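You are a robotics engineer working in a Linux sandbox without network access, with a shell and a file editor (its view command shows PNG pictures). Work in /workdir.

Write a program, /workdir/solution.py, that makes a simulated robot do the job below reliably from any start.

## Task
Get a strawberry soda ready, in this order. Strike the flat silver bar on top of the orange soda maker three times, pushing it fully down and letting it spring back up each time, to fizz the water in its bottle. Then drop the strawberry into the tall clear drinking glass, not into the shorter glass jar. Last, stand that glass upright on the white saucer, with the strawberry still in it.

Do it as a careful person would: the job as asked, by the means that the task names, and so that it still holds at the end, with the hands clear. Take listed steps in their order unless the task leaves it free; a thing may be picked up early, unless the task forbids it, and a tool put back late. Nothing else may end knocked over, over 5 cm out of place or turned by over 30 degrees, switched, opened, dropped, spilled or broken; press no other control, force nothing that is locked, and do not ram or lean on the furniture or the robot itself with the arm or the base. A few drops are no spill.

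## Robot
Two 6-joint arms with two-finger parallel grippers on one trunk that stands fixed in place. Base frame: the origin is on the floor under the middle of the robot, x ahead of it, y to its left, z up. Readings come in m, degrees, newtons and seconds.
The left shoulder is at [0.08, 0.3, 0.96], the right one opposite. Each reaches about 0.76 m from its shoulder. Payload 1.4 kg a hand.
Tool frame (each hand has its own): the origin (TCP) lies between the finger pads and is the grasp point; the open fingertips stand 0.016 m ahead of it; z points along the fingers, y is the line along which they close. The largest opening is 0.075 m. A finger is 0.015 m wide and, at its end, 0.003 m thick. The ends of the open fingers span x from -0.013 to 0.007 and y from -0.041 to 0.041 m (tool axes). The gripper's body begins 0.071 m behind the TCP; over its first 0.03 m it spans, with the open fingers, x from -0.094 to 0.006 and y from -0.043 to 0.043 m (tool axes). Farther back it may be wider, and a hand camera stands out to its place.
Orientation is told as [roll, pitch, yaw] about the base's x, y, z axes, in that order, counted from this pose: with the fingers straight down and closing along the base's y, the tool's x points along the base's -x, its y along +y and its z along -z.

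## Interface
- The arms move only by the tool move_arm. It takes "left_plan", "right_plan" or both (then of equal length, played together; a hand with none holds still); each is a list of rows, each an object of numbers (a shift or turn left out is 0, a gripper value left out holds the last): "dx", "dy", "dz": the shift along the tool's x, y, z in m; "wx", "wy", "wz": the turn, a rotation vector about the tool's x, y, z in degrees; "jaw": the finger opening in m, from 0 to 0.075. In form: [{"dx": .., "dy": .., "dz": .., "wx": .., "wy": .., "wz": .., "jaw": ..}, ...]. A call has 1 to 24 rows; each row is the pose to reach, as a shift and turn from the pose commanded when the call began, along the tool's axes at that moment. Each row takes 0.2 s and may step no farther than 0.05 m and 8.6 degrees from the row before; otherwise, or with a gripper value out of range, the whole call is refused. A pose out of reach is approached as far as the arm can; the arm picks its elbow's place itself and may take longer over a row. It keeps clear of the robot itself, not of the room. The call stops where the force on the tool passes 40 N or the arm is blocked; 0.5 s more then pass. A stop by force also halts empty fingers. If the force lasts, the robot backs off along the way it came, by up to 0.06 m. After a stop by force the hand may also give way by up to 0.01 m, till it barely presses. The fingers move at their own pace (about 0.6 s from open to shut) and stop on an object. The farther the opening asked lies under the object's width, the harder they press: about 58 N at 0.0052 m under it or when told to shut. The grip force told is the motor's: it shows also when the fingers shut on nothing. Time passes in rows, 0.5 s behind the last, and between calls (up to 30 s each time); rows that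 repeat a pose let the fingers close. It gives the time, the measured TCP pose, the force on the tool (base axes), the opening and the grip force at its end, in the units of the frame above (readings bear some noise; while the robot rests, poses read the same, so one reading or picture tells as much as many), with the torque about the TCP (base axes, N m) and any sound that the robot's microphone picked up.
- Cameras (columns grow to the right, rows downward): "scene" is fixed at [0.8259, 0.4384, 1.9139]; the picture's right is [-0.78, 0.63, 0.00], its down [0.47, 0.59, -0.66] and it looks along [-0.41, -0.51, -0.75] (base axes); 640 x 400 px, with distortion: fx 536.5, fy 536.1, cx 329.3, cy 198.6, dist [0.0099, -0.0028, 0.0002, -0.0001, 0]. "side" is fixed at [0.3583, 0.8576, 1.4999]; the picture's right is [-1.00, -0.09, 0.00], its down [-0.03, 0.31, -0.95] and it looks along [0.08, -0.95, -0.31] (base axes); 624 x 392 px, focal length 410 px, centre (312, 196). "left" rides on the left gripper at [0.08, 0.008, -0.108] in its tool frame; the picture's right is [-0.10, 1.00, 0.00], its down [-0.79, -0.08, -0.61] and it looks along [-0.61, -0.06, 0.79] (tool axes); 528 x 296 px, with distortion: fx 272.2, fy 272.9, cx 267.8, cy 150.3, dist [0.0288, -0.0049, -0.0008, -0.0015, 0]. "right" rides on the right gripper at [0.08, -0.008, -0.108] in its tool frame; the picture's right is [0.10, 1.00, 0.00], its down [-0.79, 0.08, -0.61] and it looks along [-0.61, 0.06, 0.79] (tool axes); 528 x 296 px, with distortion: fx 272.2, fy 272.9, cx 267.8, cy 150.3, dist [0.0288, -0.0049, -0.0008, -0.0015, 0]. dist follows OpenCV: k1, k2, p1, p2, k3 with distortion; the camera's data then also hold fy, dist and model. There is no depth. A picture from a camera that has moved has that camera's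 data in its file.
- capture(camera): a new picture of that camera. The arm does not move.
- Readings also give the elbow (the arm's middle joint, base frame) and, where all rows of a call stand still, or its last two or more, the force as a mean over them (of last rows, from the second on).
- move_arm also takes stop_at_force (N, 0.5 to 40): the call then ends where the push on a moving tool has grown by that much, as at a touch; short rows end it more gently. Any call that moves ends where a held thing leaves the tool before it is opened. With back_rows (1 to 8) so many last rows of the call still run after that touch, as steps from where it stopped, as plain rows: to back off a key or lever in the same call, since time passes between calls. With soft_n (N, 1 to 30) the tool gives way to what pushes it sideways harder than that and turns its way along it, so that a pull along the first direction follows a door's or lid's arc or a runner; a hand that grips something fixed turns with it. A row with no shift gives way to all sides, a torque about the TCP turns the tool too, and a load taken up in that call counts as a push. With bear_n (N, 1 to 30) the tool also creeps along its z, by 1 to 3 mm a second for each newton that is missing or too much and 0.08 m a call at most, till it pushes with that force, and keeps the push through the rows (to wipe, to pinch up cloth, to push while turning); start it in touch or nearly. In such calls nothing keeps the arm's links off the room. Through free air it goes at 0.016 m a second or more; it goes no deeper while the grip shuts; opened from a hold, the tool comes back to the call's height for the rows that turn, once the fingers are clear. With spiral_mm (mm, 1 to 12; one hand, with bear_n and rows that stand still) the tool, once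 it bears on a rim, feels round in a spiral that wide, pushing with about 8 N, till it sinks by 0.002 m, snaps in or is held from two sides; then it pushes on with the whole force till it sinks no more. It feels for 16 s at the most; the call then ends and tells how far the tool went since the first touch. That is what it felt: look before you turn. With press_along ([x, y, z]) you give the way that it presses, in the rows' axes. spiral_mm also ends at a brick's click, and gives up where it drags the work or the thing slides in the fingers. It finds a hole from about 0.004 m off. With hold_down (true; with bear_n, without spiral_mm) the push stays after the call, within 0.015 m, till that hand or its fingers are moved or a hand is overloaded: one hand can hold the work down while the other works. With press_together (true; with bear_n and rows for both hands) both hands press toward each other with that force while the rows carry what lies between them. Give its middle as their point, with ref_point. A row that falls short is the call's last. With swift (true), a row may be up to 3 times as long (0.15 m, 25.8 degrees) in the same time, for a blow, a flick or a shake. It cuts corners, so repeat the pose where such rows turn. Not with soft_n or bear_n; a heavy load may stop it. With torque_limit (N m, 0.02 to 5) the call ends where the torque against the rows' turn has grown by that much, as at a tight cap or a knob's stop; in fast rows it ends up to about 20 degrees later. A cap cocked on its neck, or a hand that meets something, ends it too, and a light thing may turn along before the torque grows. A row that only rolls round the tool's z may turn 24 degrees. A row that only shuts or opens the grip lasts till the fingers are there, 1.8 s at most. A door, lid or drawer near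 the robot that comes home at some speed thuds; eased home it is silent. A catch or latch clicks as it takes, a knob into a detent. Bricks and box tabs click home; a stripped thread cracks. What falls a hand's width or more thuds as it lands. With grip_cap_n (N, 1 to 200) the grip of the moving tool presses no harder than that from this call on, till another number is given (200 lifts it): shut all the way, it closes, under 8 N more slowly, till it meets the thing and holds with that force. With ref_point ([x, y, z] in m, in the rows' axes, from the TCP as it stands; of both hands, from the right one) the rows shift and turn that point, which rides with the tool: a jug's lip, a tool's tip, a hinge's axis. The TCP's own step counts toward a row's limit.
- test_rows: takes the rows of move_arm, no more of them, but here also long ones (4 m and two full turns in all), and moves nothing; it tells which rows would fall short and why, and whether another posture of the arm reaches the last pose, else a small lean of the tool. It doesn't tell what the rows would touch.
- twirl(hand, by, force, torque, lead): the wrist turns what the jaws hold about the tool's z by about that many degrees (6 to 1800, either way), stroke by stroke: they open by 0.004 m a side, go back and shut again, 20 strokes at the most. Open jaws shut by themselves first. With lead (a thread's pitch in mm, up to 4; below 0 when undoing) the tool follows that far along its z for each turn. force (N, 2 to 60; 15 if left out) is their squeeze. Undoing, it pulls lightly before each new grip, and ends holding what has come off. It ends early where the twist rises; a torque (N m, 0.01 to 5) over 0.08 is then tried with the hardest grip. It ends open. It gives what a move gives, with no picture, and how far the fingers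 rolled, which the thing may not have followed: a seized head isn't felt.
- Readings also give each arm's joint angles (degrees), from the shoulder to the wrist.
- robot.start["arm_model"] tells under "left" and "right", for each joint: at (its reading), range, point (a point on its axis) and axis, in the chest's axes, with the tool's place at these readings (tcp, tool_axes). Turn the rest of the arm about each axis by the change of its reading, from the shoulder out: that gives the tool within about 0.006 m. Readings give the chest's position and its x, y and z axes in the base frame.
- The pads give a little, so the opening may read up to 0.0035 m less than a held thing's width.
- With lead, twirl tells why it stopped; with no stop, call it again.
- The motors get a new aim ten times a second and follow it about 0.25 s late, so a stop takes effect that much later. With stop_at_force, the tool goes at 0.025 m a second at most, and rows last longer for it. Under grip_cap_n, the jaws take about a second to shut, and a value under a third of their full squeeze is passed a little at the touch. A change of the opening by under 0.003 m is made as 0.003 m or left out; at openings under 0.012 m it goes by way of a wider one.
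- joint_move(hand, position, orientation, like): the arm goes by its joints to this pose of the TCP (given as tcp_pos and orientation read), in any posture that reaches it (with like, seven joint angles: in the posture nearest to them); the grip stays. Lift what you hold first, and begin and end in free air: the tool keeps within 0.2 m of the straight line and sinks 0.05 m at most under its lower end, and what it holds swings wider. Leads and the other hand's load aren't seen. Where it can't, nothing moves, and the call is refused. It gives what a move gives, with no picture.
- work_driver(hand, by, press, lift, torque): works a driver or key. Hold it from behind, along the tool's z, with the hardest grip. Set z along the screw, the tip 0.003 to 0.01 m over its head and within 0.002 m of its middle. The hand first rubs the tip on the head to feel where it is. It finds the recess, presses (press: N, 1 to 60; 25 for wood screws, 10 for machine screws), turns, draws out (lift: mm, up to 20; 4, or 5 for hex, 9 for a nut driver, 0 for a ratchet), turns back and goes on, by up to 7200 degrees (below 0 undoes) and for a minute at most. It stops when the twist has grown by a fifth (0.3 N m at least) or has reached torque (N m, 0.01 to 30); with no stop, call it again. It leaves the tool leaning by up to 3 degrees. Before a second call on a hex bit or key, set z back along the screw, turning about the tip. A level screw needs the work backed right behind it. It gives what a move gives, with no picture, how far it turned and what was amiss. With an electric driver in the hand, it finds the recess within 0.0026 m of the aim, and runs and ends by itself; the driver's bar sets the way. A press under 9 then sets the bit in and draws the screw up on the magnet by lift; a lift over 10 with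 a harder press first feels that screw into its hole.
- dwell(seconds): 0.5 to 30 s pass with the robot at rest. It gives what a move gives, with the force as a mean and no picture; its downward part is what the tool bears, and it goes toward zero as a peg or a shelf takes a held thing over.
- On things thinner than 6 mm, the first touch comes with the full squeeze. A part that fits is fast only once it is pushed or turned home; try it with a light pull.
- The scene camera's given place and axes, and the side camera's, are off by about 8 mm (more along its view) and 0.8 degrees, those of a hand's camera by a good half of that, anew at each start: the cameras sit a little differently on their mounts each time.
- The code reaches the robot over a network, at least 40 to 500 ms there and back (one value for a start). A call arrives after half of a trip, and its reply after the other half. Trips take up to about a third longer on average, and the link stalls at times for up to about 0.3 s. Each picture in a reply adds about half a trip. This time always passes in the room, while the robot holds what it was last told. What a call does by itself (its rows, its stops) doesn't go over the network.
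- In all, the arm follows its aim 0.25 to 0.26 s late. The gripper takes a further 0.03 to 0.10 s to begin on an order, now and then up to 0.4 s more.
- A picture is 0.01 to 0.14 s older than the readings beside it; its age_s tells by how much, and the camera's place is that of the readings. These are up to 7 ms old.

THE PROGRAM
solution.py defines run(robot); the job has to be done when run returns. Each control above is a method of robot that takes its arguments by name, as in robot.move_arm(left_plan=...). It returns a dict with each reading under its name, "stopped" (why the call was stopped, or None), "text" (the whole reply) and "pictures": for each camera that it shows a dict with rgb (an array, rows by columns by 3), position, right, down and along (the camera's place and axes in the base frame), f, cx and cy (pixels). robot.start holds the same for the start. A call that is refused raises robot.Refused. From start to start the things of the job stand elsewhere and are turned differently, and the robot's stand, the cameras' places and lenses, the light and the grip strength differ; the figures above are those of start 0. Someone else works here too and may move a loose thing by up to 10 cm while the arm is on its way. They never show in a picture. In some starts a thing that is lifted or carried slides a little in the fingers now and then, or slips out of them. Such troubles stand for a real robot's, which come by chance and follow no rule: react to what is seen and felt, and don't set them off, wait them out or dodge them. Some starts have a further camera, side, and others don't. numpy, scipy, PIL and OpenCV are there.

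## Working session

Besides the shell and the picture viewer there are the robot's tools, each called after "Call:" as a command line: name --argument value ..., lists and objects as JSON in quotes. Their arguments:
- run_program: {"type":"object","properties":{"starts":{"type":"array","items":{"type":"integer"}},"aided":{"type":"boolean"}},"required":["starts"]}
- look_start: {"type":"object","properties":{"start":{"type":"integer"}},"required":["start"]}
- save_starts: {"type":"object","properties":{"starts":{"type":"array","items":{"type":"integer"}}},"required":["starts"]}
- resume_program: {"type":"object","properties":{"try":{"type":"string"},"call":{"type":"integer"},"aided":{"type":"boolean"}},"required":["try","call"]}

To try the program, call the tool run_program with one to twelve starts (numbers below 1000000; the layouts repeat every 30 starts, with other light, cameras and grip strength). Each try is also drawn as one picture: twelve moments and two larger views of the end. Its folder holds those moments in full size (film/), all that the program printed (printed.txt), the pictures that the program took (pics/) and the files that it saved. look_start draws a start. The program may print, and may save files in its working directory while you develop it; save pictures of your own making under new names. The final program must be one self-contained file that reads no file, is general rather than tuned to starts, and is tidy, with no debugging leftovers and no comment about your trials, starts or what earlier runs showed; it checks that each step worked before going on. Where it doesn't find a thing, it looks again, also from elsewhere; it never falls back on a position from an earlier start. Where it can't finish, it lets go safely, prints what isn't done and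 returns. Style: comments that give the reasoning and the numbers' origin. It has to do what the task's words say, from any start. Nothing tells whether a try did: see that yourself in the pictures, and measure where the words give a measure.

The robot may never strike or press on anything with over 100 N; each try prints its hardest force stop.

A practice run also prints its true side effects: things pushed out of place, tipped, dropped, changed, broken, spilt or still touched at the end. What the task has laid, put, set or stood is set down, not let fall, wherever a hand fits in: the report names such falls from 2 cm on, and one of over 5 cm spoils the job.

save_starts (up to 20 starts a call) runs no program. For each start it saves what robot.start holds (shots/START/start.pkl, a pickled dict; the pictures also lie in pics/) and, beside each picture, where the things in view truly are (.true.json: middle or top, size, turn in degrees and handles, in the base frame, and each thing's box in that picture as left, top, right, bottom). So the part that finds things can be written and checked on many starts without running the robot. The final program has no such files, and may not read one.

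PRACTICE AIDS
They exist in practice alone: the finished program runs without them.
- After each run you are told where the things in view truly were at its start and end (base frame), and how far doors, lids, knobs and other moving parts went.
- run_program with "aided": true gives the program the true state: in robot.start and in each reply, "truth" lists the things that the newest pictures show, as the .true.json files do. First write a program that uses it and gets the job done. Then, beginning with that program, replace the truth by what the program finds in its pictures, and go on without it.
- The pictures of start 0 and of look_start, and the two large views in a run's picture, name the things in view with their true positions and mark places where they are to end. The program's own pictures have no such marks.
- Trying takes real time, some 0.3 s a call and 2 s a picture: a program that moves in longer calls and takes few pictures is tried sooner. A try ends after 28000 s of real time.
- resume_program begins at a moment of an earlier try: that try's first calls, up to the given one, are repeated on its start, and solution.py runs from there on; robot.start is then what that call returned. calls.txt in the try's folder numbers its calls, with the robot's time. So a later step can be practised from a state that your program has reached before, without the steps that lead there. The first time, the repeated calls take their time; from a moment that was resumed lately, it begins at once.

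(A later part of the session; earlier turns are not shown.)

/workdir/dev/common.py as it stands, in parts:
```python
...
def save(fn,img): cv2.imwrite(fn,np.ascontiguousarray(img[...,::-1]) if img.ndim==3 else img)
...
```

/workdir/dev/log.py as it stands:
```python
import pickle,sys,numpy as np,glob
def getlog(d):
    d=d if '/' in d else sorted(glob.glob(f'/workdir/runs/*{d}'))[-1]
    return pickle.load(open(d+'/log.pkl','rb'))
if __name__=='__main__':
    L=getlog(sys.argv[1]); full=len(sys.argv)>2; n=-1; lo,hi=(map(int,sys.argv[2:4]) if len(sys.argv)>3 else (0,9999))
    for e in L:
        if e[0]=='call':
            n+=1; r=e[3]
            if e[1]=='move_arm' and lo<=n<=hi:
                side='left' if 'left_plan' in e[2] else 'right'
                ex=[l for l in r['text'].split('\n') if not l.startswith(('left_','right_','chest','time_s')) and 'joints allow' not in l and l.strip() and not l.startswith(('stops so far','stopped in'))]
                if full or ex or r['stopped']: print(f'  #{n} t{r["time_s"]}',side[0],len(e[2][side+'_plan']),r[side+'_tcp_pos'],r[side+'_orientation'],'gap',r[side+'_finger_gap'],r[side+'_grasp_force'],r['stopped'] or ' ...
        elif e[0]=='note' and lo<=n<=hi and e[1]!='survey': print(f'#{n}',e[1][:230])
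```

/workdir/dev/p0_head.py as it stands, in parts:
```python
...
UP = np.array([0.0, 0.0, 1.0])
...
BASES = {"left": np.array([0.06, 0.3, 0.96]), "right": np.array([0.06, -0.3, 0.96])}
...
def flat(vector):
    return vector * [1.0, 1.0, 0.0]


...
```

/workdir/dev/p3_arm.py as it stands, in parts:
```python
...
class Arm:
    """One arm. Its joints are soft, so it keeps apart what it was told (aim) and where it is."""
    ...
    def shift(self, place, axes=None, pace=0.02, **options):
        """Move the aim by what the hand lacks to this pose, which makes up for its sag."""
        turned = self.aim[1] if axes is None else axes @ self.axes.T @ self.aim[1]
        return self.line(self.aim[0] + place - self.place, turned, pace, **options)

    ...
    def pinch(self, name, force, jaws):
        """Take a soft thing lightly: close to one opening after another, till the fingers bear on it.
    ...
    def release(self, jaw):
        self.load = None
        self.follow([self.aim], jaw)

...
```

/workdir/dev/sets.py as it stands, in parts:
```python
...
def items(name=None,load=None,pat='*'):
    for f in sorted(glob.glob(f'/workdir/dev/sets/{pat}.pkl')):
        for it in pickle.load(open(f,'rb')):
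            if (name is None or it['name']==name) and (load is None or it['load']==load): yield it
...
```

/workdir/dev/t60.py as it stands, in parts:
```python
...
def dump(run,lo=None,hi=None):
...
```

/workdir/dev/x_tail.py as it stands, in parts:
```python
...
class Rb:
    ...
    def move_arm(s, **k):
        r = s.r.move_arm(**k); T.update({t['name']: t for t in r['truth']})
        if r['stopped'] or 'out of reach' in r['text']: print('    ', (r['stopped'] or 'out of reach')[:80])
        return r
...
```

```bash
cd /workdir/dev && python3 log.py 078_start38 78 96; python3 log.py 078_start52 85 160
```

```text
  #78 t127.6 r 1 [0.4423, 0.0586, 0.9278] [0.0, -25.2, 44.1] gap 0.049 0.0  
  #79 t128.4 r 1 [0.4438, 0.0598, 0.9278] [0.0, -25.6, 44.1] gap 0.049 0.1  
  #80 t129.3 r 1 [0.4439, 0.0596, 0.9233] [-0.1, -25.5, 44.1] gap 0.049 0.1  
  #81 t130.1 r 1 [0.4441, 0.0598, 0.9194] [-0.1, -25.5, 44.1] gap 0.049 0.1  
  #82 t130.9 r 1 [0.444, 0.0595, 0.9139] [-0.1, -25.3, 44.1] gap 0.049 0.1  
  #83 t131.7 r 1 [0.4441, 0.0596, 0.9136] [0.0, -25.4, 44.1] gap 0.049 0.0  
#83 lowest [0.0007, -0.0003, -0.0042] -0.0016
  #84 t132.5 r 1 [0.4441, 0.0594, 0.9138] [0.2, -25.5, 44.1] gap 0.049 0.0  
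  #85 t133.3 r 1 [0.4438, 0.0594, 0.9136] [0.2, -25.5, 44.1] gap 0.049 0.5  
  #86 t134.2 r 1 [0.4437, 0.0595, 0.9143] [0.2, -25.5, 44.1] gap 0.049 0.2  
  #87 t135.0 r 1 [0.4438, 0.059, 0.9145] [0.2, -25.4, 44.1] gap 0.049 0.0  
#87 straddle [0.0004, -0.0009, -0.0033]
  #88 t137.7 r 1 [0.4443, 0.0587, 0.915] [0.0, -25.1, 44.2] gap 0.0253 0.1  
#88 strawberry gap 0.0255 0.0253 0.1000
  #89 t138.7 r 1 [0.4443, 0.0588, 0.9145] [0.0, -25.1, 44.2] gap 0.0493 0.0  
  #90 t141.0 r 1 [0.4443, 0.0587, 0.9144] [0.0, -25.1, 44.2] gap 0.0243 0.0  
#90 strawberry gap 0.0248 0.0243 0.0000
  #91 t142.0 r 1 [0.4444, 0.0586, 0.9145] [0.0, -25.1, 44.2] gap 0.0493 0.0  
  #92 t144.2 r 1 [0.4444, 0.0586, 0.9145] [0.0, -25.1, 44.2] gap 0.0252 0.0  
#92 strawberry gap 0.0241 0.0252 0.0000
  #93 t145.2 r 1 [0.4443, 0.0587, 0.9143] [0.0, -25.1, 44.2] gap 0.0491 0.0  
  #94 t147.4 r 1 [0.4443, 0.0587, 0.9143] [0.0, -25.1, 44.2] gap 0.0241 0.1  
#94 strawberry gap 0.0234 0.0241 0.1000
  #95 t148.5 r 1 [0.4443, 0.0587, 0.9143] [0.0, -25.1, 44.2] gap 0.0491 0.2  
  #96 t150.9 r 1 [0.4444, 0.0586, 0.9143] [0.0, -25.1, 44.2] gap 0.0219 3.5  
#96 strawberry gap 0.0227 0.0219 3.5000
  #85 t135.1 r 10 [0.5274, -0.0144, 1.0588] [-0.6, -55.0, 78.5] gap 0.049 0.0  
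  #86 t136.5 r 4 [0.5303, -0.0161, 0.9511] [-0.3, -35.7, 78.4] gap 0.049 0.2  
#87 strawberry [[[0.5460, 0.0100, 0.8930], 0.7500, 1.0000]] true [0.547, 0.02, 0.905]
  #88 t137.5 r 2 [0.5382, -0.0111, 0.9271] [1.1, -34.8, 77.7] gap 0.049 0.1  
  #89 t138.4 r 1 [0.5415, -0.0092, 0.9254] [1.0, -34.9, 77.7] gap 0.049 0.0  
  #90 t139.1 r 1 [0.5455, -0.0071, 0.9425] [-1.5, -36.4, 79.2] gap 0.049 0.0  ["right hand out of reach, approached as far as the arm can: row 1 (row 1: the arm can't take that pose from this posture; short by 0.004 m and 0.0 degr"]
  #91 t140.0 r 1 [0.5403, -0.0105, 0.9171] [1.0, -34.8, 77.8] gap 0.049 0.0  
  #92 t140.8 r 1 [0.5402, -0.0103, 0.9306] [0.8, -34.9, 77.9] gap 0.049 0.0  
#93 strawberry [[[0.5380, 0.0030, 0.8760], 0.6800, 1.0000], [[0.6140, -0.0520, 0.8950], 0.0000, 1.0000]] true [0.547, 0.02, 0.905]
  #94 t142.3 r 2 [0.5408, -0.0059, 0.9199] [-0.3, -35.5, 78.6] gap 0.049 0.1 stopped in row 2 (right hand): the force on the tool passed its limit at 40 N (the readings are from after the stop); the commanded pose is now the measured one 
#94 SETBACK stopped in row 2 (right hand): the force on the tool passed its limit at 40 N (the readings are from after the stop); the commanded pose is now the measured one
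  #95 t143.1 r 1 [0.537, -0.009, 0.911] [0.8, -34.8, 77.9] gap 0.049 0.1  
  #96 t144.0 r 2 [0.534, -0.0218, 0.9259] [1.4, -34.1, 77.4] gap 0.049 0.1  
  #97 t145.7 r 5 [0.5344, -0.0212, 1.0425] [0.9, -58.0, 77.5] gap 0.049 0.1  
  #98 t148.6 r 12 [0.3149, -0.1704, 1.0552] [0.0, -14.4, 27.2] gap 0.075 0.1  
#99 glass [[[0.3790, -0.1350, 0.8860], 0.7300, 1.0000], [[0.2580, -0.1310, 0.8880], 0.1200, 0.2800]] true [0.388, -0.132, 0.945]
  #100 t150.4 r 2 [0.2837, -0.1867, 1.109] [0.1, -24.2, 27.2] gap 0.075 0.1  
  #101 t152.8 r 9 [0.2635, -0.4426, 1.1128] [-0.9, -24.6, -35.1] gap 0.075 0.1  
  #102 t156.3 l 14 [0.435, 0.067, 1.0496] [-0.3, -24.2, -31.6] gap 0.075 0.0  
#103 strawberry [[[0.5580, 0.0020, 0.8970], 0.7600, 1.0000]] true [0.547, 0.02, 0.905]
#103 berry plan left [-60.9177, 35.0000] -30.6489
  #104 t158.5 l 7 [0.539, 0.0257, 1.0491] [-1.3, -49.0, -60.2] gap 0.049 0.1  
  #105 t159.9 l 4 [0.5396, 0.0267, 0.9545] [-1.4, -34.7, -60.4] gap 0.049 0.0  
#106 strawberry [[[0.5530, 0.0020, 0.8970], 0.5700, 1.0000]] true [0.547, 0.02, 0.905]
  #107 t160.7 l 1 [0.5421, 0.0195, 0.9418] [-1.1, -34.8, -60.9] gap 0.049 0.2  
  #108 t161.5 l 1 [0.5432, 0.0187, 0.936] [-1.1, -34.8, -60.9] gap 0.049 0.1  
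#109 strawberry [[[0.5570, -0.0070, 0.8960], 0.5400, 1.0000]] true [0.547, 0.02, 0.905]
  #110 t162.5 l 2 [0.5549, -0.0011, 0.924] [-0.7, -34.9, -61.2] gap 0.049 0.1  
  #111 t163.3 l 1 [0.5549, -0.002, 0.9191] [-0.9, -34.7, -61.1] gap 0.049 0.0  
  #112 t164.0 l 1 [0.5549, -0.0021, 0.9184] [-0.9, -34.8, -61.1] gap 0.049 0.1  
  #113 t164.8 l 1 [0.5546, -0.0019, 0.9179] [-0.7, -34.9, -61.2] gap 0.049 0.0  
  #114 t165.5 l 1 [0.5542, -0.0017, 0.9176] [-0.5, -35.2, -61.3] gap 0.049 0.1  
#114 lowest [0.0002, 0.0007, 0.0031] -0.0111
  #115 t166.3 l 1 [0.5537, -0.0016, 0.9174] [-0.6, -35.1, -61.3] gap 0.049 0.0  
  #116 t167.0 l 1 [0.5537, -0.0015, 0.9175] [-0.6, -35.1, -61.3] gap 0.049 0.0  
  #117 t167.8 l 1 [0.5539, -0.0016, 0.9175] [-0.7, -34.9, -61.2] gap 0.049 0.0  
  #118 t168.5 l 1 [0.554, -0.0017, 0.9179] [-0.7, -34.9, -61.2] gap 0.049 0.1  
  #119 t169.3 l 1 [0.5542, -0.0018, 0.9181] [-0.8, -34.8, -61.1] gap 0.049 0.1  
  #120 t170.1 l 1 [0.5546, -0.0021, 0.9183] [-0.9, -34.7, -61.1] gap 0.049 0.1  
  #121 t171.0 l 1 [0.555, -0.0024, 0.9201] [-0.8, -34.8, -61.1] gap 0.049 0.2  
#121 straddle [0.001, 0.0, 0.0056]
  #122 t172.8 l 1 [0.5548, -0.0015, 0.9192] [-0.8, -34.3, -61.1] gap 0.028 0.0  
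#122 strawberry gap 0.0295 0.0280 0.0000
  #123 t173.7 l 1 [0.5554, -0.0023, 0.9187] [-0.7, -34.3, -61.2] gap 0.049 0.0  
  #124 t175.5 l 1 [0.5548, -0.0018, 0.9182] [-0.8, -34.3, -61.0] gap 0.0282 0.0  
#124 strawberry gap 0.0288 0.0282 0.0000
  #125 t176.4 l 1 [0.5536, -0.0025, 0.9186] [-1.0, -34.2, -61.0] gap 0.0492 0.1  
  #126 t178.2 l 1 [0.5544, -0.0023, 0.9187] [-0.6, -34.4, -61.2] gap 0.0282 0.1  
#126 strawberry gap 0.0281 0.0282 0.1000
  #127 t179.1 l 1 [0.5546, -0.0022, 0.9197] [-0.7, -34.4, -61.1] gap 0.0492 0.1  
  #128 t181.1 l 1 [0.5544, -0.0016, 0.9185] [-0.7, -34.3, -61.1] gap 0.0271 0.0  
#128 strawberry gap 0.0274 0.0271 0.0000
  #129 t182.0 l 1 [0.5542, -0.002, 0.9186] [-0.6, -34.3, -61.2] gap 0.0491 0.0  
  #130 t184.0 l 1 [0.5539, -0.0021, 0.9189] [-0.8, -34.2, -61.0] gap 0.0251 0.2  
#130 strawberry gap 0.0267 0.0251 0.2000
  #131 t184.9 l 1 [0.5538, -0.0021, 0.9192] [-0.8, -34.2, -61.0] gap 0.0491 0.1  
  #132 t187.1 l 1 [0.5567, -0.0025, 0.9184] [-0.4, -34.4, -61.1] gap 0.0271 0.0  
#132 strawberry gap 0.0260 0.0271 0.0000
  #133 t188.0 l 1 [0.5517, -0.0043, 0.9189] [-1.8, -34.3, -60.5] gap 0.049 0.0  
  #134 t190.2 l 1 [0.5539, -0.0041, 0.918] [-1.0, -34.6, -60.9] gap 0.025 0.0  
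#134 strawberry gap 0.0253 0.0250 0.0000
  #135 t191.1 l 1 [0.5535, -0.0036, 0.9203] [-1.1, -34.7, -60.8] gap 0.049 0.0  
  #136 t193.1 l 1 [0.554, -0.0036, 0.9204] [-1.0, -34.4, -61.0] gap 0.0251 0.1  
#136 strawberry gap 0.0246 0.0251 0.1000
  #137 t194.2 l 1 [0.5526, -0.0056, 0.9186] [-1.5, -34.4, -60.9] gap 0.0491 0.0  
  #138 t196.2 l 1 [0.5533, -0.0033, 0.9192] [-0.8, -34.3, -61.1] gap 0.025 0.1  
#138 strawberry gap 0.0239 0.0250 0.1000
  #139 t197.2 l 1 [0.5541, -0.0032, 0.9191] [-0.8, -34.4, -61.0] gap 0.049 0.0  
  #140 t199.3 l 1 [0.554, -0.002, 0.9182] [-0.7, -34.2, -60.9] gap 0.022 0.1  
#140 strawberry gap 0.0232 0.0220 0.1000
  #141 t200.2 l 1 [0.5551, -0.0026, 0.9199] [-0.6, -34.4, -61.1] gap 0.049 0.0  
  #142 t202.5 l 1 [0.5551, -0.0025, 0.9185] [-0.7, -34.4, -60.9] gap 0.022 0.0  
#142 strawberry gap 0.0225 0.0220 0.0000
  #143 t203.5 l 1 [0.5499, -0.0053, 0.9189] [-1.8, -34.2, -60.6] gap 0.0488 0.1  
  #144 t205.6 l 1 [0.5535, -0.0042, 0.9196] [-0.8, -34.5, -61.0] gap 0.0218 0.0  
#144 strawberry gap 0.0218 0.0218 0.0000
  #145 t206.8 l 1 [0.5536, -0.004, 0.9198] [-0.8, -34.6, -61.1] gap 0.0488 0.0  
  #146 t209.1 l 1 [0.5538, -0.0037, 0.9197] [-0.8, -34.6, -61.1] gap 0.0208 0.0  
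#146 strawberry gap 0.0211 0.0208 0.0000
  #147 t210.1 l 1 [0.5536, -0.0038, 0.9194] [-0.8, -34.5, -61.1] gap 0.0488 0.1  
  #148 t212.4 l 1 [0.5534, -0.0039, 0.918] [-0.9, -34.4, -61.0] gap 0.0188 0.1  
#148 strawberry gap 0.0204 0.0188 0.1000
  #149 t213.4 l 1 [0.5524, -0.0037, 0.9198] [-1.0, -34.4, -61.0] gap 0.0488 0.1  
  #150 t215.9 l 1 [0.5554, -0.0045, 0.9182] [-0.4, -34.8, -61.3] gap 0.0208 0.0  
#150 strawberry gap 0.0197 0.0208 0.0000
  #151 t216.9 l 1 [0.5522, -0.0042, 0.9206] [-1.4, -34.6, -60.9] gap 0.0488 0.1  
#151 SETBACK the fingers missed the strawberry
  #152 t217.7 l 1 [0.5523, -0.0042, 0.9206] [-1.4, -34.6, -60.9] gap 0.0488 0.1  
  #153 t218.7 l 2 [0.5452, 0.0108, 0.9311] [-2.0, -33.1, -60.5] gap 0.0488 0.0  
  #154 t220.2 l 4 [0.5432, 0.0083, 1.0372] [-1.7, -51.1, -60.6] gap 0.0488 0.1  
  #155 t222.5 l 9 [0.2762, 0.1697, 1.1155] [-0.7, -24.6, -31.8] gap 0.0488 0.0  
  #156 t224.9 l 9 [0.2675, 0.4444, 1.1141] [0.6, -24.2, 34.0] gap 0.0488 0.0  
  #157 t227.6 r 11 [0.3091, -0.1719, 1.0566] [-0.1, -13.9, 26.7] gap 0.075 0.1  
#158 glass [[[0.3790, -0.1340, 0.8840], 0.7200, 1.0000], [[0.3800, -0.1340, 0.8780], 0.6900, 1.0000]] true [0.388, -0.132, 0.945]
  #159 t230.2 r 6 [0.4513, -0.0703, 1.0583] [0.1, -24.7, 30.1] gap 0.075 0.0  
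#160 strawberry [[[0.5310, 0.0120, 0.8840], 0.7800, 1.0000]] true [0.544, 0.019, 0.905]
#160 berry plan right [78.4998, 35.0000] 33.1097
```

```bash
cd /workdir && cat runs/078_start38/calls.txt | sed -n 84,100p | cut -c1-160; printf 'def run(robot):\n    robot.dwell(seconds=0.5)\n' > solution.py
```

```text
84 132.5 s move_arm
85 133.3 s move_arm
86 134.2 s move_arm
87 135.0 s move_arm
88 137.7 s move_arm
89 138.7 s move_arm
90 141.0 s move_arm
91 142.0 s move_arm
92 144.2 s move_arm
93 145.2 s move_arm
94 147.4 s move_arm
95 148.5 s move_arm
96 150.9 s move_arm
97 152.1 s move_arm
98 153.5 s move_arm
99 155.3 s move_arm
100 155.4 s capture
```

Call:
resume_program --try "078_start38" --call 87

```text
start 38: the program ran to its end; ended at 136 s after 1 calls; force stops 0; side effects: none; picture: runs/079_start38/film.png
truly, at the start (base frame, m): soda maker lever middle [0.766, 0.17, 1.245], turned to -0.0 degrees (shut 0.0, open 8.0); strawberry middle [0.449, 0.058, 0.905], turned 106.0 degrees; water glass middle [0.548, -0.074, 0.945], turned -32.0 degrees; saucer middle [0.564, 0.209, 0.902], turned 97.0 degrees; berry bowl middle [0.53, -0.55, 0.916], turned 90.0 degrees; utensil drawer middle [0.6, 0.4, 0.748], slid to 0.0 (shut 0.0, open 0.359); spoon drawer middle [0.601, -0.185, 0.748], slid to 0.0 (shut 0.0, open 0.359); scrub brush middle [0.51, 0.59, 0.925], turned 90.0 degrees; ice maker water jug middle [0.709, -0.306, 0.995], turned -90.0 degrees; ice bin middle [0.71, -0.194, 0.965], turned -90.0 degrees
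truly, at the end (base frame, m): soda maker lever middle [0.766, 0.17, 1.245], turned to -0.0 degrees (shut 0.0, open 8.0); strawberry middle [0.449, 0.058, 0.905], turned 106.0 degrees; water glass middle [0.548, -0.074, 0.945], turned -32.0 degrees; saucer middle [0.564, 0.209, 0.902], turned 97.0 degrees; soda maker bottle middle [0.73, 0.17, 1.012], turned -90.0 degrees; spoon drawer middle [0.601, -0.185, 0.748], slid to 0.0 (shut 0.0, open 0.359); scrub brush middle [0.51, 0.59, 0.925], turned 90.0 degrees; ice bin middle [0.71, -0.194, 0.965], turned -90.0 degrees; soda maker seal middle [0.73, 0.17, 1.138], slid to -0.0 (shut 0.0, open 0.008); utensil drawer middle [0.6, 0.4, 0.748], slid to 0.0 (shut 0.0, open 0.359); soda maker middle [0.78, 0.17, 1.055], turned -90.0 degrees
truly, parts that move: soda maker lever turns from 0 (shut) to 8 (open) degrees: -0 at the start, -0 to 7.3 on the way, -0 at the end; utensil drawer slides from 0 (shut) to 359 (open) mm: 0 at the start, 0 to 0 on the way, 0 at the end; spoon drawer slides from 0 (shut) to 359 (open) mm: 0 at the start, 0 to 0 on the way, 0 at the end; water filter tap turns from 0 (shut) to 90 (open) degrees: -0 at the start, -0 to -0 on the way, -0 at the end; soda maker seal slides from 0 (shut) to 8 (open) mm: -0 at the start, -0 to 6.8 on the way, -0 at the end; ice maker button slides from 0 (shut) to 4 (open) mm: -0 at the start, -0 to -0 on the way, -0 at the end
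```

Call:
resume_program --try "078_start38" --call 89

```text
start 38: the program ran to its end; ended at 140 s after 1 calls; force stops 0; side effects: berry broken; picture: runs/080_start38/film.png
truly, at the start (base frame, m): soda maker lever middle [0.766, 0.17, 1.245], turned to -0.0 degrees (shut 0.0, open 8.0); strawberry middle [0.449, 0.058, 0.905], turned 106.0 degrees; water glass middle [0.548, -0.074, 0.945], turned -32.0 degrees; saucer middle [0.564, 0.209, 0.902], turned 97.0 degrees; berry bowl middle [0.53, -0.55, 0.916], turned 90.0 degrees; utensil drawer middle [0.6, 0.4, 0.748], slid to 0.0 (shut 0.0, open 0.359); spoon drawer middle [0.601, -0.185, 0.748], slid to 0.0 (shut 0.0, open 0.359); scrub brush middle [0.51, 0.59, 0.925], turned 90.0 degrees; ice maker water jug middle [0.709, -0.306, 0.995], turned -90.0 degrees; ice bin middle [0.71, -0.194, 0.965], turned -90.0 degrees
truly, at the end (base frame, m): soda maker lever middle [0.766, 0.17, 1.245], turned to -0.0 degrees (shut 0.0, open 8.0); strawberry middle [0.449, 0.057, 0.905], turned 105.0 degrees; water glass middle [0.548, -0.074, 0.945], turned -32.0 degrees; saucer middle [0.564, 0.209, 0.902], turned 97.0 degrees; soda maker bottle middle [0.73, 0.17, 1.012], turned -90.0 degrees; spoon drawer middle [0.601, -0.185, 0.748], slid to 0.0 (shut 0.0, open 0.359); scrub brush middle [0.51, 0.59, 0.925], turned 90.0 degrees; ice bin middle [0.71, -0.194, 0.965], turned -90.0 degrees; soda maker seal middle [0.73, 0.17, 1.138], slid to -0.0 (shut 0.0, open 0.008); utensil drawer middle [0.6, 0.4, 0.748], slid to 0.0 (shut 0.0, open 0.359); soda maker middle [0.78, 0.17, 1.055], turned -90.0 degrees
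truly, parts that move: soda maker lever turns from 0 (shut) to 8 (open) degrees: -0 at the start, -0 to -0 on the way, -0 at the end; utensil drawer slides from 0 (shut) to 359 (open) mm: 0 at the start, 0 to 0 on the way, 0 at the end; spoon drawer slides from 0 (shut) to 359 (open) mm: 0 at the start, 0 to 0 on the way, 0 at the end; soda maker seal slides from 0 (shut) to 8 (open) mm: -0 at the start, -0 to -0 on the way, -0 at the end
```

```bash
cd /workdir && cat > dev/rig12.py <<'EOF'
import numpy as np
PRE = 'dwell'
def run(robot):
    side = 'right'
    def show(tag, r):
        print(tag, r['time_s'], r[side+'_tcp_pos'], r[side+'_orientation'], r[side+'_finger_gap'], r[side+'_grasp_force'], r[side+'_force'], r['stopped'] or '')
    def mv(rows, **k):
        return robot.move_arm(**{side+'_plan': rows}, **k)
    show('start', robot.start)
    if PRE == 'dwell':
        show('dwell', robot.dwell(seconds=0.7))
    for i in range(4):
        show('close', mv([{'jaw': 0.0255}], grip_cap_n=5))
        show('open', mv([{'jaw': 0.049}]))
EOF
cp dev/rig12.py solution.py
```

```text
(no output)
```

Call:
resume_program --try "078_start38" --call 87

```text
start 38: the program ran to its end; ended at 150 s after 9 calls; force stops 0; side effects: none; picture: runs/081_start38/film.png
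truly, at the start (base frame, m): soda maker lever middle [0.766, 0.17, 1.245], turned to -0.0 degrees (shut 0.0, open 8.0); strawberry middle [0.449, 0.058, 0.905], turned 106.0 degrees; water glass middle [0.548, -0.074, 0.945], turned -32.0 degrees; saucer middle [0.564, 0.209, 0.902], turned 97.0 degrees; berry bowl middle [0.53, -0.55, 0.916], turned 90.0 degrees; utensil drawer middle [0.6, 0.4, 0.748], slid to 0.0 (shut 0.0, open 0.359); spoon drawer middle [0.601, -0.185, 0.748], slid to 0.0 (shut 0.0, open 0.359); scrub brush middle [0.51, 0.59, 0.925], turned 90.0 degrees; ice maker water jug middle [0.709, -0.306, 0.995], turned -90.0 degrees; ice bin middle [0.71, -0.194, 0.965], turned -90.0 degrees
truly, at the end (base frame, m): soda maker lever middle [0.766, 0.17, 1.245], turned to -0.0 degrees (shut 0.0, open 8.0); strawberry middle [0.449, 0.056, 0.905], turned 105.0 degrees; water glass middle [0.548, -0.074, 0.945], turned -32.0 degrees; saucer middle [0.564, 0.209, 0.902], turned 97.0 degrees; soda maker bottle middle [0.73, 0.17, 1.012], turned -90.0 degrees; spoon drawer middle [0.601, -0.185, 0.748], slid to 0.0 (shut 0.0, open 0.359); scrub brush middle [0.51, 0.59, 0.925], turned 90.0 degrees; ice bin middle [0.71, -0.194, 0.965], turned -90.0 degrees; soda maker seal middle [0.73, 0.17, 1.138], slid to -0.0 (shut 0.0, open 0.008); utensil drawer middle [0.6, 0.4, 0.748], slid to 0.0 (shut 0.0, open 0.359); soda maker middle [0.78, 0.17, 1.055], turned -90.0 degrees
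truly, parts that move: soda maker lever turns from 0 (shut) to 8 (open) degrees: -0 at the start, -0 to -0 on the way, -0 at the end; utensil drawer slides from 0 (shut) to 359 (open) mm: 0 at the start, 0 to 0 on the way, 0 at the end; spoon drawer slides from 0 (shut) to 359 (open) mm: 0 at the start, 0 to 0 on the way, 0 at the end; soda maker seal slides from 0 (shut) to 8 (open) mm: -0 at the start, -0 to -0 on the way, -0 at the end
start 135.0 [0.4437, 0.0591, 0.9147] [0.2, -25.4, 44.1] 0.049 0.2 [-5.0, -3.8, -1.1] 
dwell 136.3 [0.4437, 0.0591, 0.9147] [0.2, -25.4, 44.1] 0.049 0.1 [-5.3, -4.2, -1.6] 
close 138.6 [0.4438, 0.0587, 0.9159] [0.1, -25.1, 44.1] 0.0248 4.9 [4.5, 4.2, 1.6] 
open 139.6 [0.4439, 0.0585, 0.9156] [0.1, -25.1, 44.1] 0.049 0.0 [0.0, 0.1, 0.4] 
close 141.9 [0.4441, 0.0581, 0.9147] [0.1, -25.0, 44.1] 0.0269 0.1 [-0.9, 1.1, 0.1] 
open 142.9 [0.444, 0.0582, 0.9147] [0.1, -25.0, 44.1] 0.049 0.1 [-1.4, -0.8, -0.1] 
close 145.2 [0.4442, 0.0581, 0.9146] [0.1, -25.1, 44.1] 0.0269 0.1 [0.0, 0.1, 0.5] 
open 146.2 [0.4442, 0.0582, 0.9147] [0.1, -25.1, 44.1] 0.049 0.1 [-0.9, -1.2, -0.6] 
close 148.5 [0.4442, 0.0582, 0.9147] [0.1, -25.1, 44.1] 0.0255 2.6 [-2.3, -0.6, 0.0] stopped in row 1 (right hand): the held thing left the tool; the commanded pose is now the measured one
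open 149.5 [0.4439, 0.0585, 0.9148] [0.1, -25.1, 44.2] 0.0485 0.1 [-0.1, 0.5, -0.3]
```

```bash
cd /workdir && cat > dev/rig12.py <<'EOF'
import numpy as np, collections, pickle, time
SIDE = 'right'; N = 200; DWELL = 0.7
def scheme(mv):
    return [mv([{'jaw': 0.0255}], grip_cap_n=5)]
def run(robot):
    side = SIDE; T = [robot.start['time_s']]
    def mv(rows, **k):
        r = robot.move_arm(**{side+'_plan': rows}, **k)
        out = (round(r['time_s'] - T[0], 1), round(r[side+'_finger_gap'] * 1000, 1), r[side+'_grasp_force'], 'L' if r['stopped'] else '')
        T[0] = r['time_s']
        return out
    T[0] = robot.dwell(seconds=DWELL)['time_s']
    log = []; empty = 0
    for i in range(N):
        s = scheme(mv); log.append(s)
        if s[-1][1] < 25.3 and s[-1][2] < 0.6: empty += 1
        if empty >= 2: break
        mv([{'jaw': 0.049}])
    print('closings', len(log), 'broken' if empty >= 2 else 'whole')
    print('durations', sorted(collections.Counter(s[-1][0] for s in log).items()))
    print('forces', sorted(collections.Counter(int(s[-1][2]) for s in log).items()))
    print('gaps', sorted(collections.Counter(round(s[-1][1]*2)/2 for s in log).items()))
    print('long', [(i, s) for i, s in enumerate(log) if s[-1][0] > np.median([q[-1][0] for q in log]) + 0.15][:12])
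    print('last', log[-7:])
    pickle.dump(log, open('rig.pkl', 'wb'))
EOF
cp dev/rig12.py solution.py
```

```text
(no output)
```

Call:
resume_program --try "078_start38" --call 87

```text
start 38: the program ran to its end; ended at 779 s after 401 calls; force stops 0; side effects: none; picture: runs/082_start38/film.png
truly, at the start (base frame, m): soda maker lever middle [0.766, 0.17, 1.245], turned to -0.0 degrees (shut 0.0, open 8.0); strawberry middle [0.449, 0.058, 0.905], turned 106.0 degrees; water glass middle [0.548, -0.074, 0.945], turned -32.0 degrees; saucer middle [0.564, 0.209, 0.902], turned 97.0 degrees; berry bowl middle [0.53, -0.55, 0.916], turned 90.0 degrees; utensil drawer middle [0.6, 0.4, 0.748], slid to 0.0 (shut 0.0, open 0.359); spoon drawer middle [0.601, -0.185, 0.748], slid to 0.0 (shut 0.0, open 0.359); scrub brush middle [0.51, 0.59, 0.925], turned 90.0 degrees; ice maker water jug middle [0.709, -0.306, 0.995], turned -90.0 degrees; ice bin middle [0.71, -0.194, 0.965], turned -90.0 degrees
truly, at the end (base frame, m): soda maker lever middle [0.766, 0.17, 1.245], turned to -0.0 degrees (shut 0.0, open 8.0); strawberry middle [0.45, 0.056, 0.905], turned 105.0 degrees; water glass middle [0.548, -0.074, 0.945], turned -32.0 degrees; saucer middle [0.564, 0.209, 0.902], turned 97.0 degrees; soda maker bottle middle [0.73, 0.17, 1.012], turned -90.0 degrees; spoon drawer middle [0.601, -0.185, 0.748], slid to 0.0 (shut 0.0, open 0.359); scrub brush middle [0.51, 0.59, 0.925], turned 90.0 degrees; ice bin middle [0.71, -0.194, 0.965], turned -90.0 degrees; soda maker seal middle [0.73, 0.17, 1.138], slid to -0.0 (shut 0.0, open 0.008); utensil drawer middle [0.6, 0.4, 0.748], slid to 0.0 (shut 0.0, open 0.359); soda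 maker middle [0.78, 0.17, 1.055], turned -90.0 degrees
truly, parts that move: soda maker lever turns from 0 (shut) to 8 (open) degrees: -0 at the start, -0 to -0 on the way, -0 at the end; utensil drawer slides from 0 (shut) to 359 (open) mm: 0 at the start, 0 to 0 on the way, 0 at the end; spoon drawer slides from 0 (shut) to 359 (open) mm: 0 at the start, 0 to 0 on the way, 0 at the end; soda maker seal slides from 0 (shut) to 8 (open) mm: -0 at the start, -0 to -0 on the way, -0 at the end
closings 200 whole
durations [(2.0, 60), (2.1, 11), (2.2, 76), (2.3, 21), (2.4, 24), (2.5, 6), (2.6, 1), (2.7, 1)]
forces [(0, 33), (1, 17), (2, 69), (3, 48), (4, 12), (5, 20), (6, 1)]
gaps [(24.5, 22), (25.0, 34), (25.5, 99), (26.0, 12), (26.5, 11), (27.0, 22)]
long [(4, [(2.4, 24.7, 5.2, '')]), (5, [(2.4, 24.7, 5.5, '')]), (6, [(2.4, 24.7, 5.2, '')]), (10, [(2.4, 26.7, 0.1, '')]), (56, [(2.4, 25.8, 1.6, '')]), (61, [(2.4, 24.7, 5.4, '')]), (75, [(2.4, 24.7, 5.9, '')]), (80, [(2.4, 25.5, 2.5, 'L')]), (85, [(2.5, 25.7, 2.6, 'L')]), (92, [(2.5, 24.7, 5.2, '')]), (98, [(2.4, 24.7, 5.4, '')]), (101, [(2.4, 24.7, 5.2, '')])]
last [[(2.2, 25.3, 2.5, '')], [(2.7, 25.5, 2.6, 'L')], [(2.2, 25.8, 1.5, '')], [(2.1, 25.5, 2.3, '')], [(2.2, 25.8, 1.3, '')], [(2.2, 26.9, 0.0, '')], [(2.2, 26.9, 0.0, '')]]
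```

```bash
cd /workdir/dev && cat > rigtail.py <<'EOF'


def note(*a, **k): pass
def run(robot):
    side = min(BASES, key=lambda s: robot.start[s + '_tcp_pos'][2])
    arm = Arm(robot, side)
    home = arm.place.copy()
    def st(tag): print(tag, ((arm.place - home) * 1000).round(1), 'gap', round(arm.gap * 1000, 1), arm.squeeze)
    for rise in (0.003, 0.005, 0.007, 0.009, 0.011, 0.013):
        for _ in range(12):
            if arm.place[2] > home[2] + rise - 0.0008: break
            arm.shift(flat(home) + (arm.place[2] + 0.002) * UP)
        st(f'rise {rise}')
        try:
            arm.pinch('b', 5, np.arange(0.0255, 0.019, -0.0007)); st('  held')
            here = arm.place.copy()
            arm.shift(arm.place + 0.03 * UP, pace=0.015)
            robot.dwell(seconds=3)
            arm.shift(arm.place + 0.001 * UP); st('  up')
            from PIL import Image
            Image.fromarray(robot.capture(camera=side)['pictures'][side]['rgb']).save(f'rise{int(rise*1000):02d}.png')
            arm.shift(here + 0.008 * UP, pace=0.01)
            for _ in range(8):
                if arm.place[2] < here[2] + 0.001: break
                arm.shift(flat(here) + (arm.place[2] - 0.003) * UP)
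            st('  down')
            arm.release(0.049)
        except Setback as s:
            print('  SETBACK', s); st('  '); break
EOF
cat p0_head.py p1_vis.py p2_find.py p3_arm.py rigtail.py > ../solution.py
```

```text
(no output)
```

Call:
resume_program --try "078_start38" --call 87

```text
start 38: the program ran to its end; ended at 139 s after 3 calls; force stops 0; side effects: berry is still touched; picture: runs/083_start38/film.png
truly, at the start (base frame, m): soda maker lever middle [0.766, 0.17, 1.245], turned to -0.0 degrees (shut 0.0, open 8.0); strawberry middle [0.449, 0.058, 0.905], turned 106.0 degrees; water glass middle [0.548, -0.074, 0.945], turned -32.0 degrees; saucer middle [0.564, 0.209, 0.902], turned 97.0 degrees; berry bowl middle [0.53, -0.55, 0.916], turned 90.0 degrees; utensil drawer middle [0.6, 0.4, 0.748], slid to 0.0 (shut 0.0, open 0.359); spoon drawer middle [0.601, -0.185, 0.748], slid to 0.0 (shut 0.0, open 0.359); scrub brush middle [0.51, 0.59, 0.925], turned 90.0 degrees; ice maker water jug middle [0.709, -0.306, 0.995], turned -90.0 degrees; ice bin middle [0.71, -0.194, 0.965], turned -90.0 degrees
truly, at the end (base frame, m): soda maker lever middle [0.766, 0.17, 1.245], turned to -0.0 degrees (shut 0.0, open 8.0); strawberry middle [0.449, 0.057, 0.907], turned 105.0 degrees; water glass middle [0.548, -0.074, 0.945], turned -32.0 degrees; saucer middle [0.564, 0.209, 0.902], turned 97.0 degrees; soda maker bottle middle [0.73, 0.17, 1.012], turned -90.0 degrees; spoon drawer middle [0.601, -0.185, 0.748], slid to 0.0 (shut 0.0, open 0.359); scrub brush middle [0.51, 0.59, 0.925], turned 90.0 degrees; ice bin middle [0.71, -0.194, 0.965], turned -90.0 degrees; soda maker seal middle [0.73, 0.17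, 1.138], slid to -0.0 (shut 0.0, open 0.008); utensil drawer middle [0.6, 0.4, 0.748], slid to 0.0 (shut 0.0, open 0.359); soda maker middle [0.78, 0.17, 1.055], turned -90.0 degrees
truly, parts that move: soda maker lever turns from 0 (shut) to 8 (open) degrees: -0 at the start, -0 to -0 on the way, -0 at the end; utensil drawer slides from 0 (shut) to 359 (open) mm: 0 at the start, 0 to 0 on the way, 0 at the end; spoon drawer slides from 0 (shut) to 359 (open) mm: 0 at the start, 0 to 0 on the way, 0 at the end; soda maker seal slides from 0 (shut) to 8 (open) mm: -0 at the start, -0 to -0 on the way, -0 at the end
rise 0.003 [ 0.6 -0.1  2.7] gap 49.0 0.1
  held [ 0.3 -0.5  1.4] gap 25.5 2.9
  SETBACK the b slipped out of the fingers
   [-0.7  0.1  2.4] gap 25.5 2.6
```

```bash
cd /workdir && cat > dev/rig13.py <<'EOF'
import numpy as np, collections, pickle, time
SIDE = 'right'
def run(robot):
    side = SIDE; T = [robot.start['time_s']]
    def mv(rows, **k):
        r = robot.move_arm(**{side+'_plan': rows}, **k)
        out = (round(r['time_s'] - T[0], 1), round(r[side+'_finger_gap'] * 1000, 1), r[side+'_grasp_force'], 'L' if r['stopped'] else '')
        T[0] = r['time_s']
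        return out
    mv([{'dz': -0.002}]); mv([{'dz': -0.002}])
    print(mv([{'jaw': 0.029}], grip_cap_n=5)); mv([{'jaw': 0.049}])
    aim = 0.0244; empty = 0
    for runup, extra in ((0.018, 0.0007), (0.012, 0.0007), (0.006, 0.0007), (0.006, 0.0), (0.003, 0.0)):
        log = []
        for i in range(24):
            o = mv([{'jaw': aim + runup}])
            s = mv([{'jaw': aim + extra}], grip_cap_n=5); log.append((o[1],) + s)
            if s[1] < 25.3 and s[2] < 0.6: empty += 1
            if empty >= 2: break
        print(runup, extra, ' '.join(f'{a}>{g}/{f}{l}' for a, t, g, f, l in log), 'times', sorted(collections.Counter(s[1] for s in log).items()))
        if empty >= 2: break
    mv([{'jaw': 0.049}])
EOF
cp dev/rig13.py solution.py
```

```text
(no output)
```

Call:
resume_program --try "078_start38" --call 87

```text
start 38: the program ran to its end; ended at 219 s after 61 calls; force stops 0; side effects: berry broken; picture: runs/084_start38/film.png
truly, at the start (base frame, m): soda maker lever middle [0.766, 0.17, 1.245], turned to -0.0 degrees (shut 0.0, open 8.0); strawberry middle [0.449, 0.058, 0.905], turned 106.0 degrees; water glass middle [0.548, -0.074, 0.945], turned -32.0 degrees; saucer middle [0.564, 0.209, 0.902], turned 97.0 degrees; berry bowl middle [0.53, -0.55, 0.916], turned 90.0 degrees; utensil drawer middle [0.6, 0.4, 0.748], slid to 0.0 (shut 0.0, open 0.359); spoon drawer middle [0.601, -0.185, 0.748], slid to 0.0 (shut 0.0, open 0.359); scrub brush middle [0.51, 0.59, 0.925], turned 90.0 degrees; ice maker water jug middle [0.709, -0.306, 0.995], turned -90.0 degrees; ice bin middle [0.71, -0.194, 0.965], turned -90.0 degrees
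truly, at the end (base frame, m): soda maker lever middle [0.766, 0.17, 1.245], turned to -0.0 degrees (shut 0.0, open 8.0); strawberry middle [0.45, 0.056, 0.905], turned 106.0 degrees; water glass middle [0.548, -0.074, 0.945], turned -32.0 degrees; saucer middle [0.564, 0.209, 0.902], turned 97.0 degrees; soda maker bottle middle [0.73, 0.17, 1.012], turned -90.0 degrees; spoon drawer middle [0.601, -0.185, 0.748], slid to 0.0 (shut 0.0, open 0.359); scrub brush middle [0.51, 0.59, 0.925], turned 90.0 degrees; ice bin middle [0.71, -0.194, 0.965], turned -90.0 degrees; soda maker seal middle [0.73, 0.17, 1.138], slid to -0.0 (shut 0.0, open 0.008); utensil drawer middle [0.6, 0.4, 0.748], slid to 0.0 (shut 0.0, open 0.359); soda maker middle [0.78, 0.17, 1.055], turned -90.0 degrees
truly, parts that move: soda maker lever turns from 0 (shut) to 8 (open) degrees: -0 at the start, -0 to -0 on the way, -0 at the end; utensil drawer slides from 0 (shut) to 359 (open) mm: 0 at the start, 0 to 0 on the way, 0 at the end; spoon drawer slides from 0 (shut) to 359 (open) mm: 0 at the start, 0 to 0 on the way, 0 at the end; soda maker seal slides from 0 (shut) to 8 (open) mm: -0 at the start, -0 to -0 on the way, -0 at the end
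(1.8, 29.9, 0.1, '')
0.018 0.0007 42.0>24.8/4.9 42.8>24.7/4.6 42.7>24.7/4.6 42.7>25.2/2.5 42.2>24.5/5.6 42.5>24.7/5.4 42.7>24.7/5.7 42.7>24.7/5.2 42.7>24.7/5.8 42.7>24.8/5.3 42.8>24.8/5.5 42.8>24.8/5.0 42.8>24.8/5.2 42.8>24.8/5.0 42.8>24.8/5.5 42.8>25.3/2.9 42.3>25.3/0.0 42.3>26.4/0.0 42.3>26.4/0.1 42.3>24.1/0.1 42.2>26.2/0.1 42.2>26.2/0.1 42.2>26.2/0.1 42.2>26.2/0.1 times [(1.6, 4), (1.8, 11), (1.9, 3), (2.0, 4), (2.1, 1), (2.6, 1)]
0.012 0.0007 36.2>26.2/0.0 36.2>26.2/0.0 36.2>26.2/0.1 36.2>24.1/0.0 times [(1.2, 1), (1.4, 3)]
```

```bash
cd /workdir && tail -3 runs/084_start38/calls.txt; cat > dev/rig14.py <<'EOF'
import numpy as np, collections, pickle, time
SIDE = 'right'
def run(robot):
    side = SIDE; T = [robot.start['time_s']]
    def mv(rows, **k):
        r = robot.move_arm(**{side+'_plan': rows}, **k)
        out = (round(r['time_s'] - T[0], 1), round(r[side+'_finger_gap'] * 1000, 1), r[side+'_grasp_force'], 'L' if r['stopped'] else '')
        T[0] = r['time_s']
        return out
    w = 0.0229; all_ = []
    for under in (0.0002, 0.0006, 0.0010, 0.0015, 0.0022):
        log = []
        for phase in np.arange(0.0, 0.003, 0.00025):
            for i in range(3):
                o = mv([{'jaw': w - phase + 0.015}])
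                s = mv([{'jaw': w - under}], grip_cap_n=5); log.append((o[1],) + s)
        all_.append((under, log))
        print(round((w - under) * 1000, 1), ' '.join(f'{a-15:.1f}>{g}/{f:.0f}{l}' + (f'[{t}]' if t > 2.0 else '') for a, t, g, f, l in log))
    pickle.dump(all_, open('rig.pkl', 'wb'))
    mv([{'jaw': 0.049}])
EOF
cp dev/rig14.py solution.py
```

```text
146 216.4 s move_arm
147 217.6 s move_arm
148 218.6 s move_arm
```

Call:
resume_program --try "084_start38" --call 148

```text
start 38: the program ran to its end; ended at 683 s after 361 calls; force stops 0; side effects: berry broken; picture: runs/085_start38/film.png
truly, at the start (base frame, m): soda maker lever middle [0.766, 0.17, 1.245], turned to -0.0 degrees (shut 0.0, open 8.0); strawberry middle [0.449, 0.058, 0.905], turned 106.0 degrees; water glass middle [0.548, -0.074, 0.945], turned -32.0 degrees; saucer middle [0.564, 0.209, 0.902], turned 97.0 degrees; berry bowl middle [0.53, -0.55, 0.916], turned 90.0 degrees; utensil drawer middle [0.6, 0.4, 0.748], slid to 0.0 (shut 0.0, open 0.359); spoon drawer middle [0.601, -0.185, 0.748], slid to 0.0 (shut 0.0, open 0.359); scrub brush middle [0.51, 0.59, 0.925], turned 90.0 degrees; ice maker water jug middle [0.709, -0.306, 0.995], turned -90.0 degrees; ice bin middle [0.71, -0.194, 0.965], turned -90.0 degrees
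truly, at the end (base frame, m): soda maker lever middle [0.766, 0.17, 1.245], turned to -0.0 degrees (shut 0.0, open 8.0); strawberry middle [0.451, 0.055, 0.905], turned 109.0 degrees; water glass middle [0.548, -0.074, 0.945], turned -32.0 degrees; saucer middle [0.564, 0.209, 0.902], turned 97.0 degrees; soda maker bottle middle [0.73, 0.17, 1.012], turned -90.0 degrees; spoon drawer middle [0.601, -0.185, 0.748], slid to 0.0 (shut 0.0, open 0.359); scrub brush middle [0.51, 0.59, 0.925], turned 90.0 degrees; ice bin middle [0.71, -0.194, 0.965], turned -90.0 degrees; soda maker seal middle [0.73, 0.17, 1.138], slid to -0.0 (shut 0.0, open 0.008); utensil drawer middle [0.6, 0.4, 0.748], slid to 0.0 (shut 0.0, open 0.359); soda maker middle [0.78, 0.17, 1.055], turned -90.0 degrees
truly, parts that move: soda maker lever turns from 0 (shut) to 8 (open) degrees: -0 at the start, -0 to -0 on the way, -0 at the end; utensil drawer slides from 0 (shut) to 359 (open) mm: 0 at the start, 0 to 0 on the way, 0 at the end; spoon drawer slides from 0 (shut) to 359 (open) mm: 0 at the start, 0 to 0 on the way, 0 at the end; soda maker seal slides from 0 (shut) to 8 (open) mm: -0 at the start, -0 to -0 on the way, -0 at the end
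22.7 24.3>23.1/0 23.2>23.1/0 23.2>22.4/2 22.6>21.9/3 23.1>23.1/0 22.2>24.1/0 22.2>24.1/0 22.2>24.1/0 22.2>24.1/0 22.2>24.1/0 22.2>24.1/0 22.2>22.4/2 21.6>23.5/0 21.6>23.5/0 21.6>23.5/0 21.6>23.5/0 21.6>23.5/0 21.6>23.5/0 21.6>21.9/2 21.0>23.1/0 21.0>24.1/0 21.0>23.1/0 21.0>23.1/0 21.0>23.1/0 21.2>23.1/0 21.2>23.1/0 21.2>24.1/0 20.2>23.1/0 20.2>22.4/1 20.5>22.8/1 20.7>22.8/1 20.9>23.8/0 20.9>23.0/1 19.8>23.0/0 20.0>22.4/1 20.4>22.6/1
22.3 22.6>21.4/8 23.2>22.4/2 22.6>21.9/3 23.1>22.4/2 22.4>21.9/3 22.9>22.3/2L[2.4] 22.2>21.9/3 22.9>22.3/2L 22.2>21.9/3 21.9>22.3/2 22.2>22.8/1 21.6>22.3/3 22.2>21.9/3 21.9>21.8/4 21.7>23.6/0 21.7>23.6/0 21.7>23.6/0 21.7>23.6/0 21.7>23.6/0 21.7>23.6/0 21.7>22.1/2 21.0>21.4/6 21.4>21.9/4 20.9>21.3/6 21.2>23.1/0 21.2>21.9/3 20.9>21.6/4 20.5>23.6/0 20.5>23.6/0 20.5>23.6/0 20.5>23.6/0 20.5>23.6/0 20.5>23.6/0 19.7>21.3/8 20.2>21.4/6 20.4>23.3/0
21.9 23.2>21.1/7 23.1>21.1/8 23.1>21.3/6 22.2>21.1/7 22.2>21.9/4L 22.9>22.3/2 22.2>21.9/4L 22.1>21.8/4L[2.5] 22.7>22.3/0 22.2>21.3/0 22.2>21.3/0 22.2>21.3/0 22.2>22.3/0 22.2>21.3/0 22.2>22.3/0 21.4>21.3/0 21.4>21.3/0 21.4>21.3/0 21.2>21.3/0 21.4>21.4/0 21.6>21.4/0 21.4>21.4/0 21.4>21.4/0 21.4>21.4/0 21.4>21.4/0 21.4>20.6/1 20.5>20.6/1 20.5>20.7/0 20.7>22.8/0 20.7>20.9/0 20.9>20.7/0 20.9>22.8/0 20.9>22.8/0 19.8>22.8/0 19.8>22.8/0 19.8>21.8/0
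21.4 22.7>22.8/0 22.7>21.8/0 22.7>21.8/0 22.7>22.8/0 22.7>20.2/2 22.2>22.3/0 22.2>22.3/0 22.2>22.4/0 22.6>22.4/0 22.6>22.6/0 22.6>22.6/0 22.6>22.6/0 21.6>21.6/0 21.6>21.6/0 21.6>21.6/0 21.6>21.6/0 21.6>21.6/0 21.6>21.8/0 21.7>21.8/0 21.7>20.7/0 21.7>20.7/0 20.9>22.8/0 20.9>22.8/0 20.9>20.7/1 20.9>22.8/0 20.9>22.8/0 20.9>22.8/0 20.9>20.7/0 20.9>20.7/0 20.9>20.7/0 20.9>22.8/0 20.9>20.9/0 19.8>20.2/2 20.2>20.4/1 20.4>20.6/1 20.5>20.7/0
20.7 22.7>20.1/2 23.1>22.1/0 23.1>20.4/1 22.2>21.3/0 22.2>21.3/0 22.2>19.9/3 22.7>21.8/0 22.7>20.2/2 22.2>22.3/0 22.2>21.3/0 22.2>22.3/0 22.2>22.3/0 22.2>22.1/0 22.1>22.1/0 22.1>19.7/3 21.7>21.8/0 21.7>21.8/0 21.7>21.8/0 21.7>21.8/0 21.7>21.8/0 21.7>21.8/0 20.7>20.9/0 20.9>20.2/2 21.2>20.4/1 21.4>21.4/0 21.4>21.4/0 21.4>21.4/0 20.4>20.6/1 20.5>20.6/1 20.5>20.1/2 20.0>20.2/2 20.4>20.4/1 20.4>19.9/3 19.8>20.2/2 20.2>20.4/2 20.4>19.9/3
```

```bash
cd /workdir && cat > dev/rig15.py <<'EOF'
import numpy as np, collections, pickle, time
SIDE = 'right'
def run(robot):
    side = SIDE
    def mv(rows, **k): return robot.move_arm(**{side+'_plan': rows}, **k)
    mv([{'dz': -0.002}]); mv([{'dz': -0.002}])
    r = robot.test_rows(**{side+'_plan': [{'dz': 0.001}]}); print(list(r)[:8], r.get('time_s'))
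    sign = 1
    for cap, jaw in ((5, 0.0), (2, 0.0), (5, 0.025)):
        t0 = mv([{'jaw': 0.049}])['time_s']; sign = -sign
        r = mv([{'jaw': jaw, 'dx': sign * 0.0006}], grip_cap_n=cap); out = []
        for i in range(18):
            out.append(f"{r['time_s']-t0:.1f}:{r[side+'_finger_gap']*1000:.1f}/{r[side+'_grasp_force']}")
            r = robot.capture(camera=side)
        print(cap, jaw, ' '.join(out))
    mv([{'jaw': 0.049}])
EOF
cp dev/rig15.py solution.py
```

```text
(no output)
```

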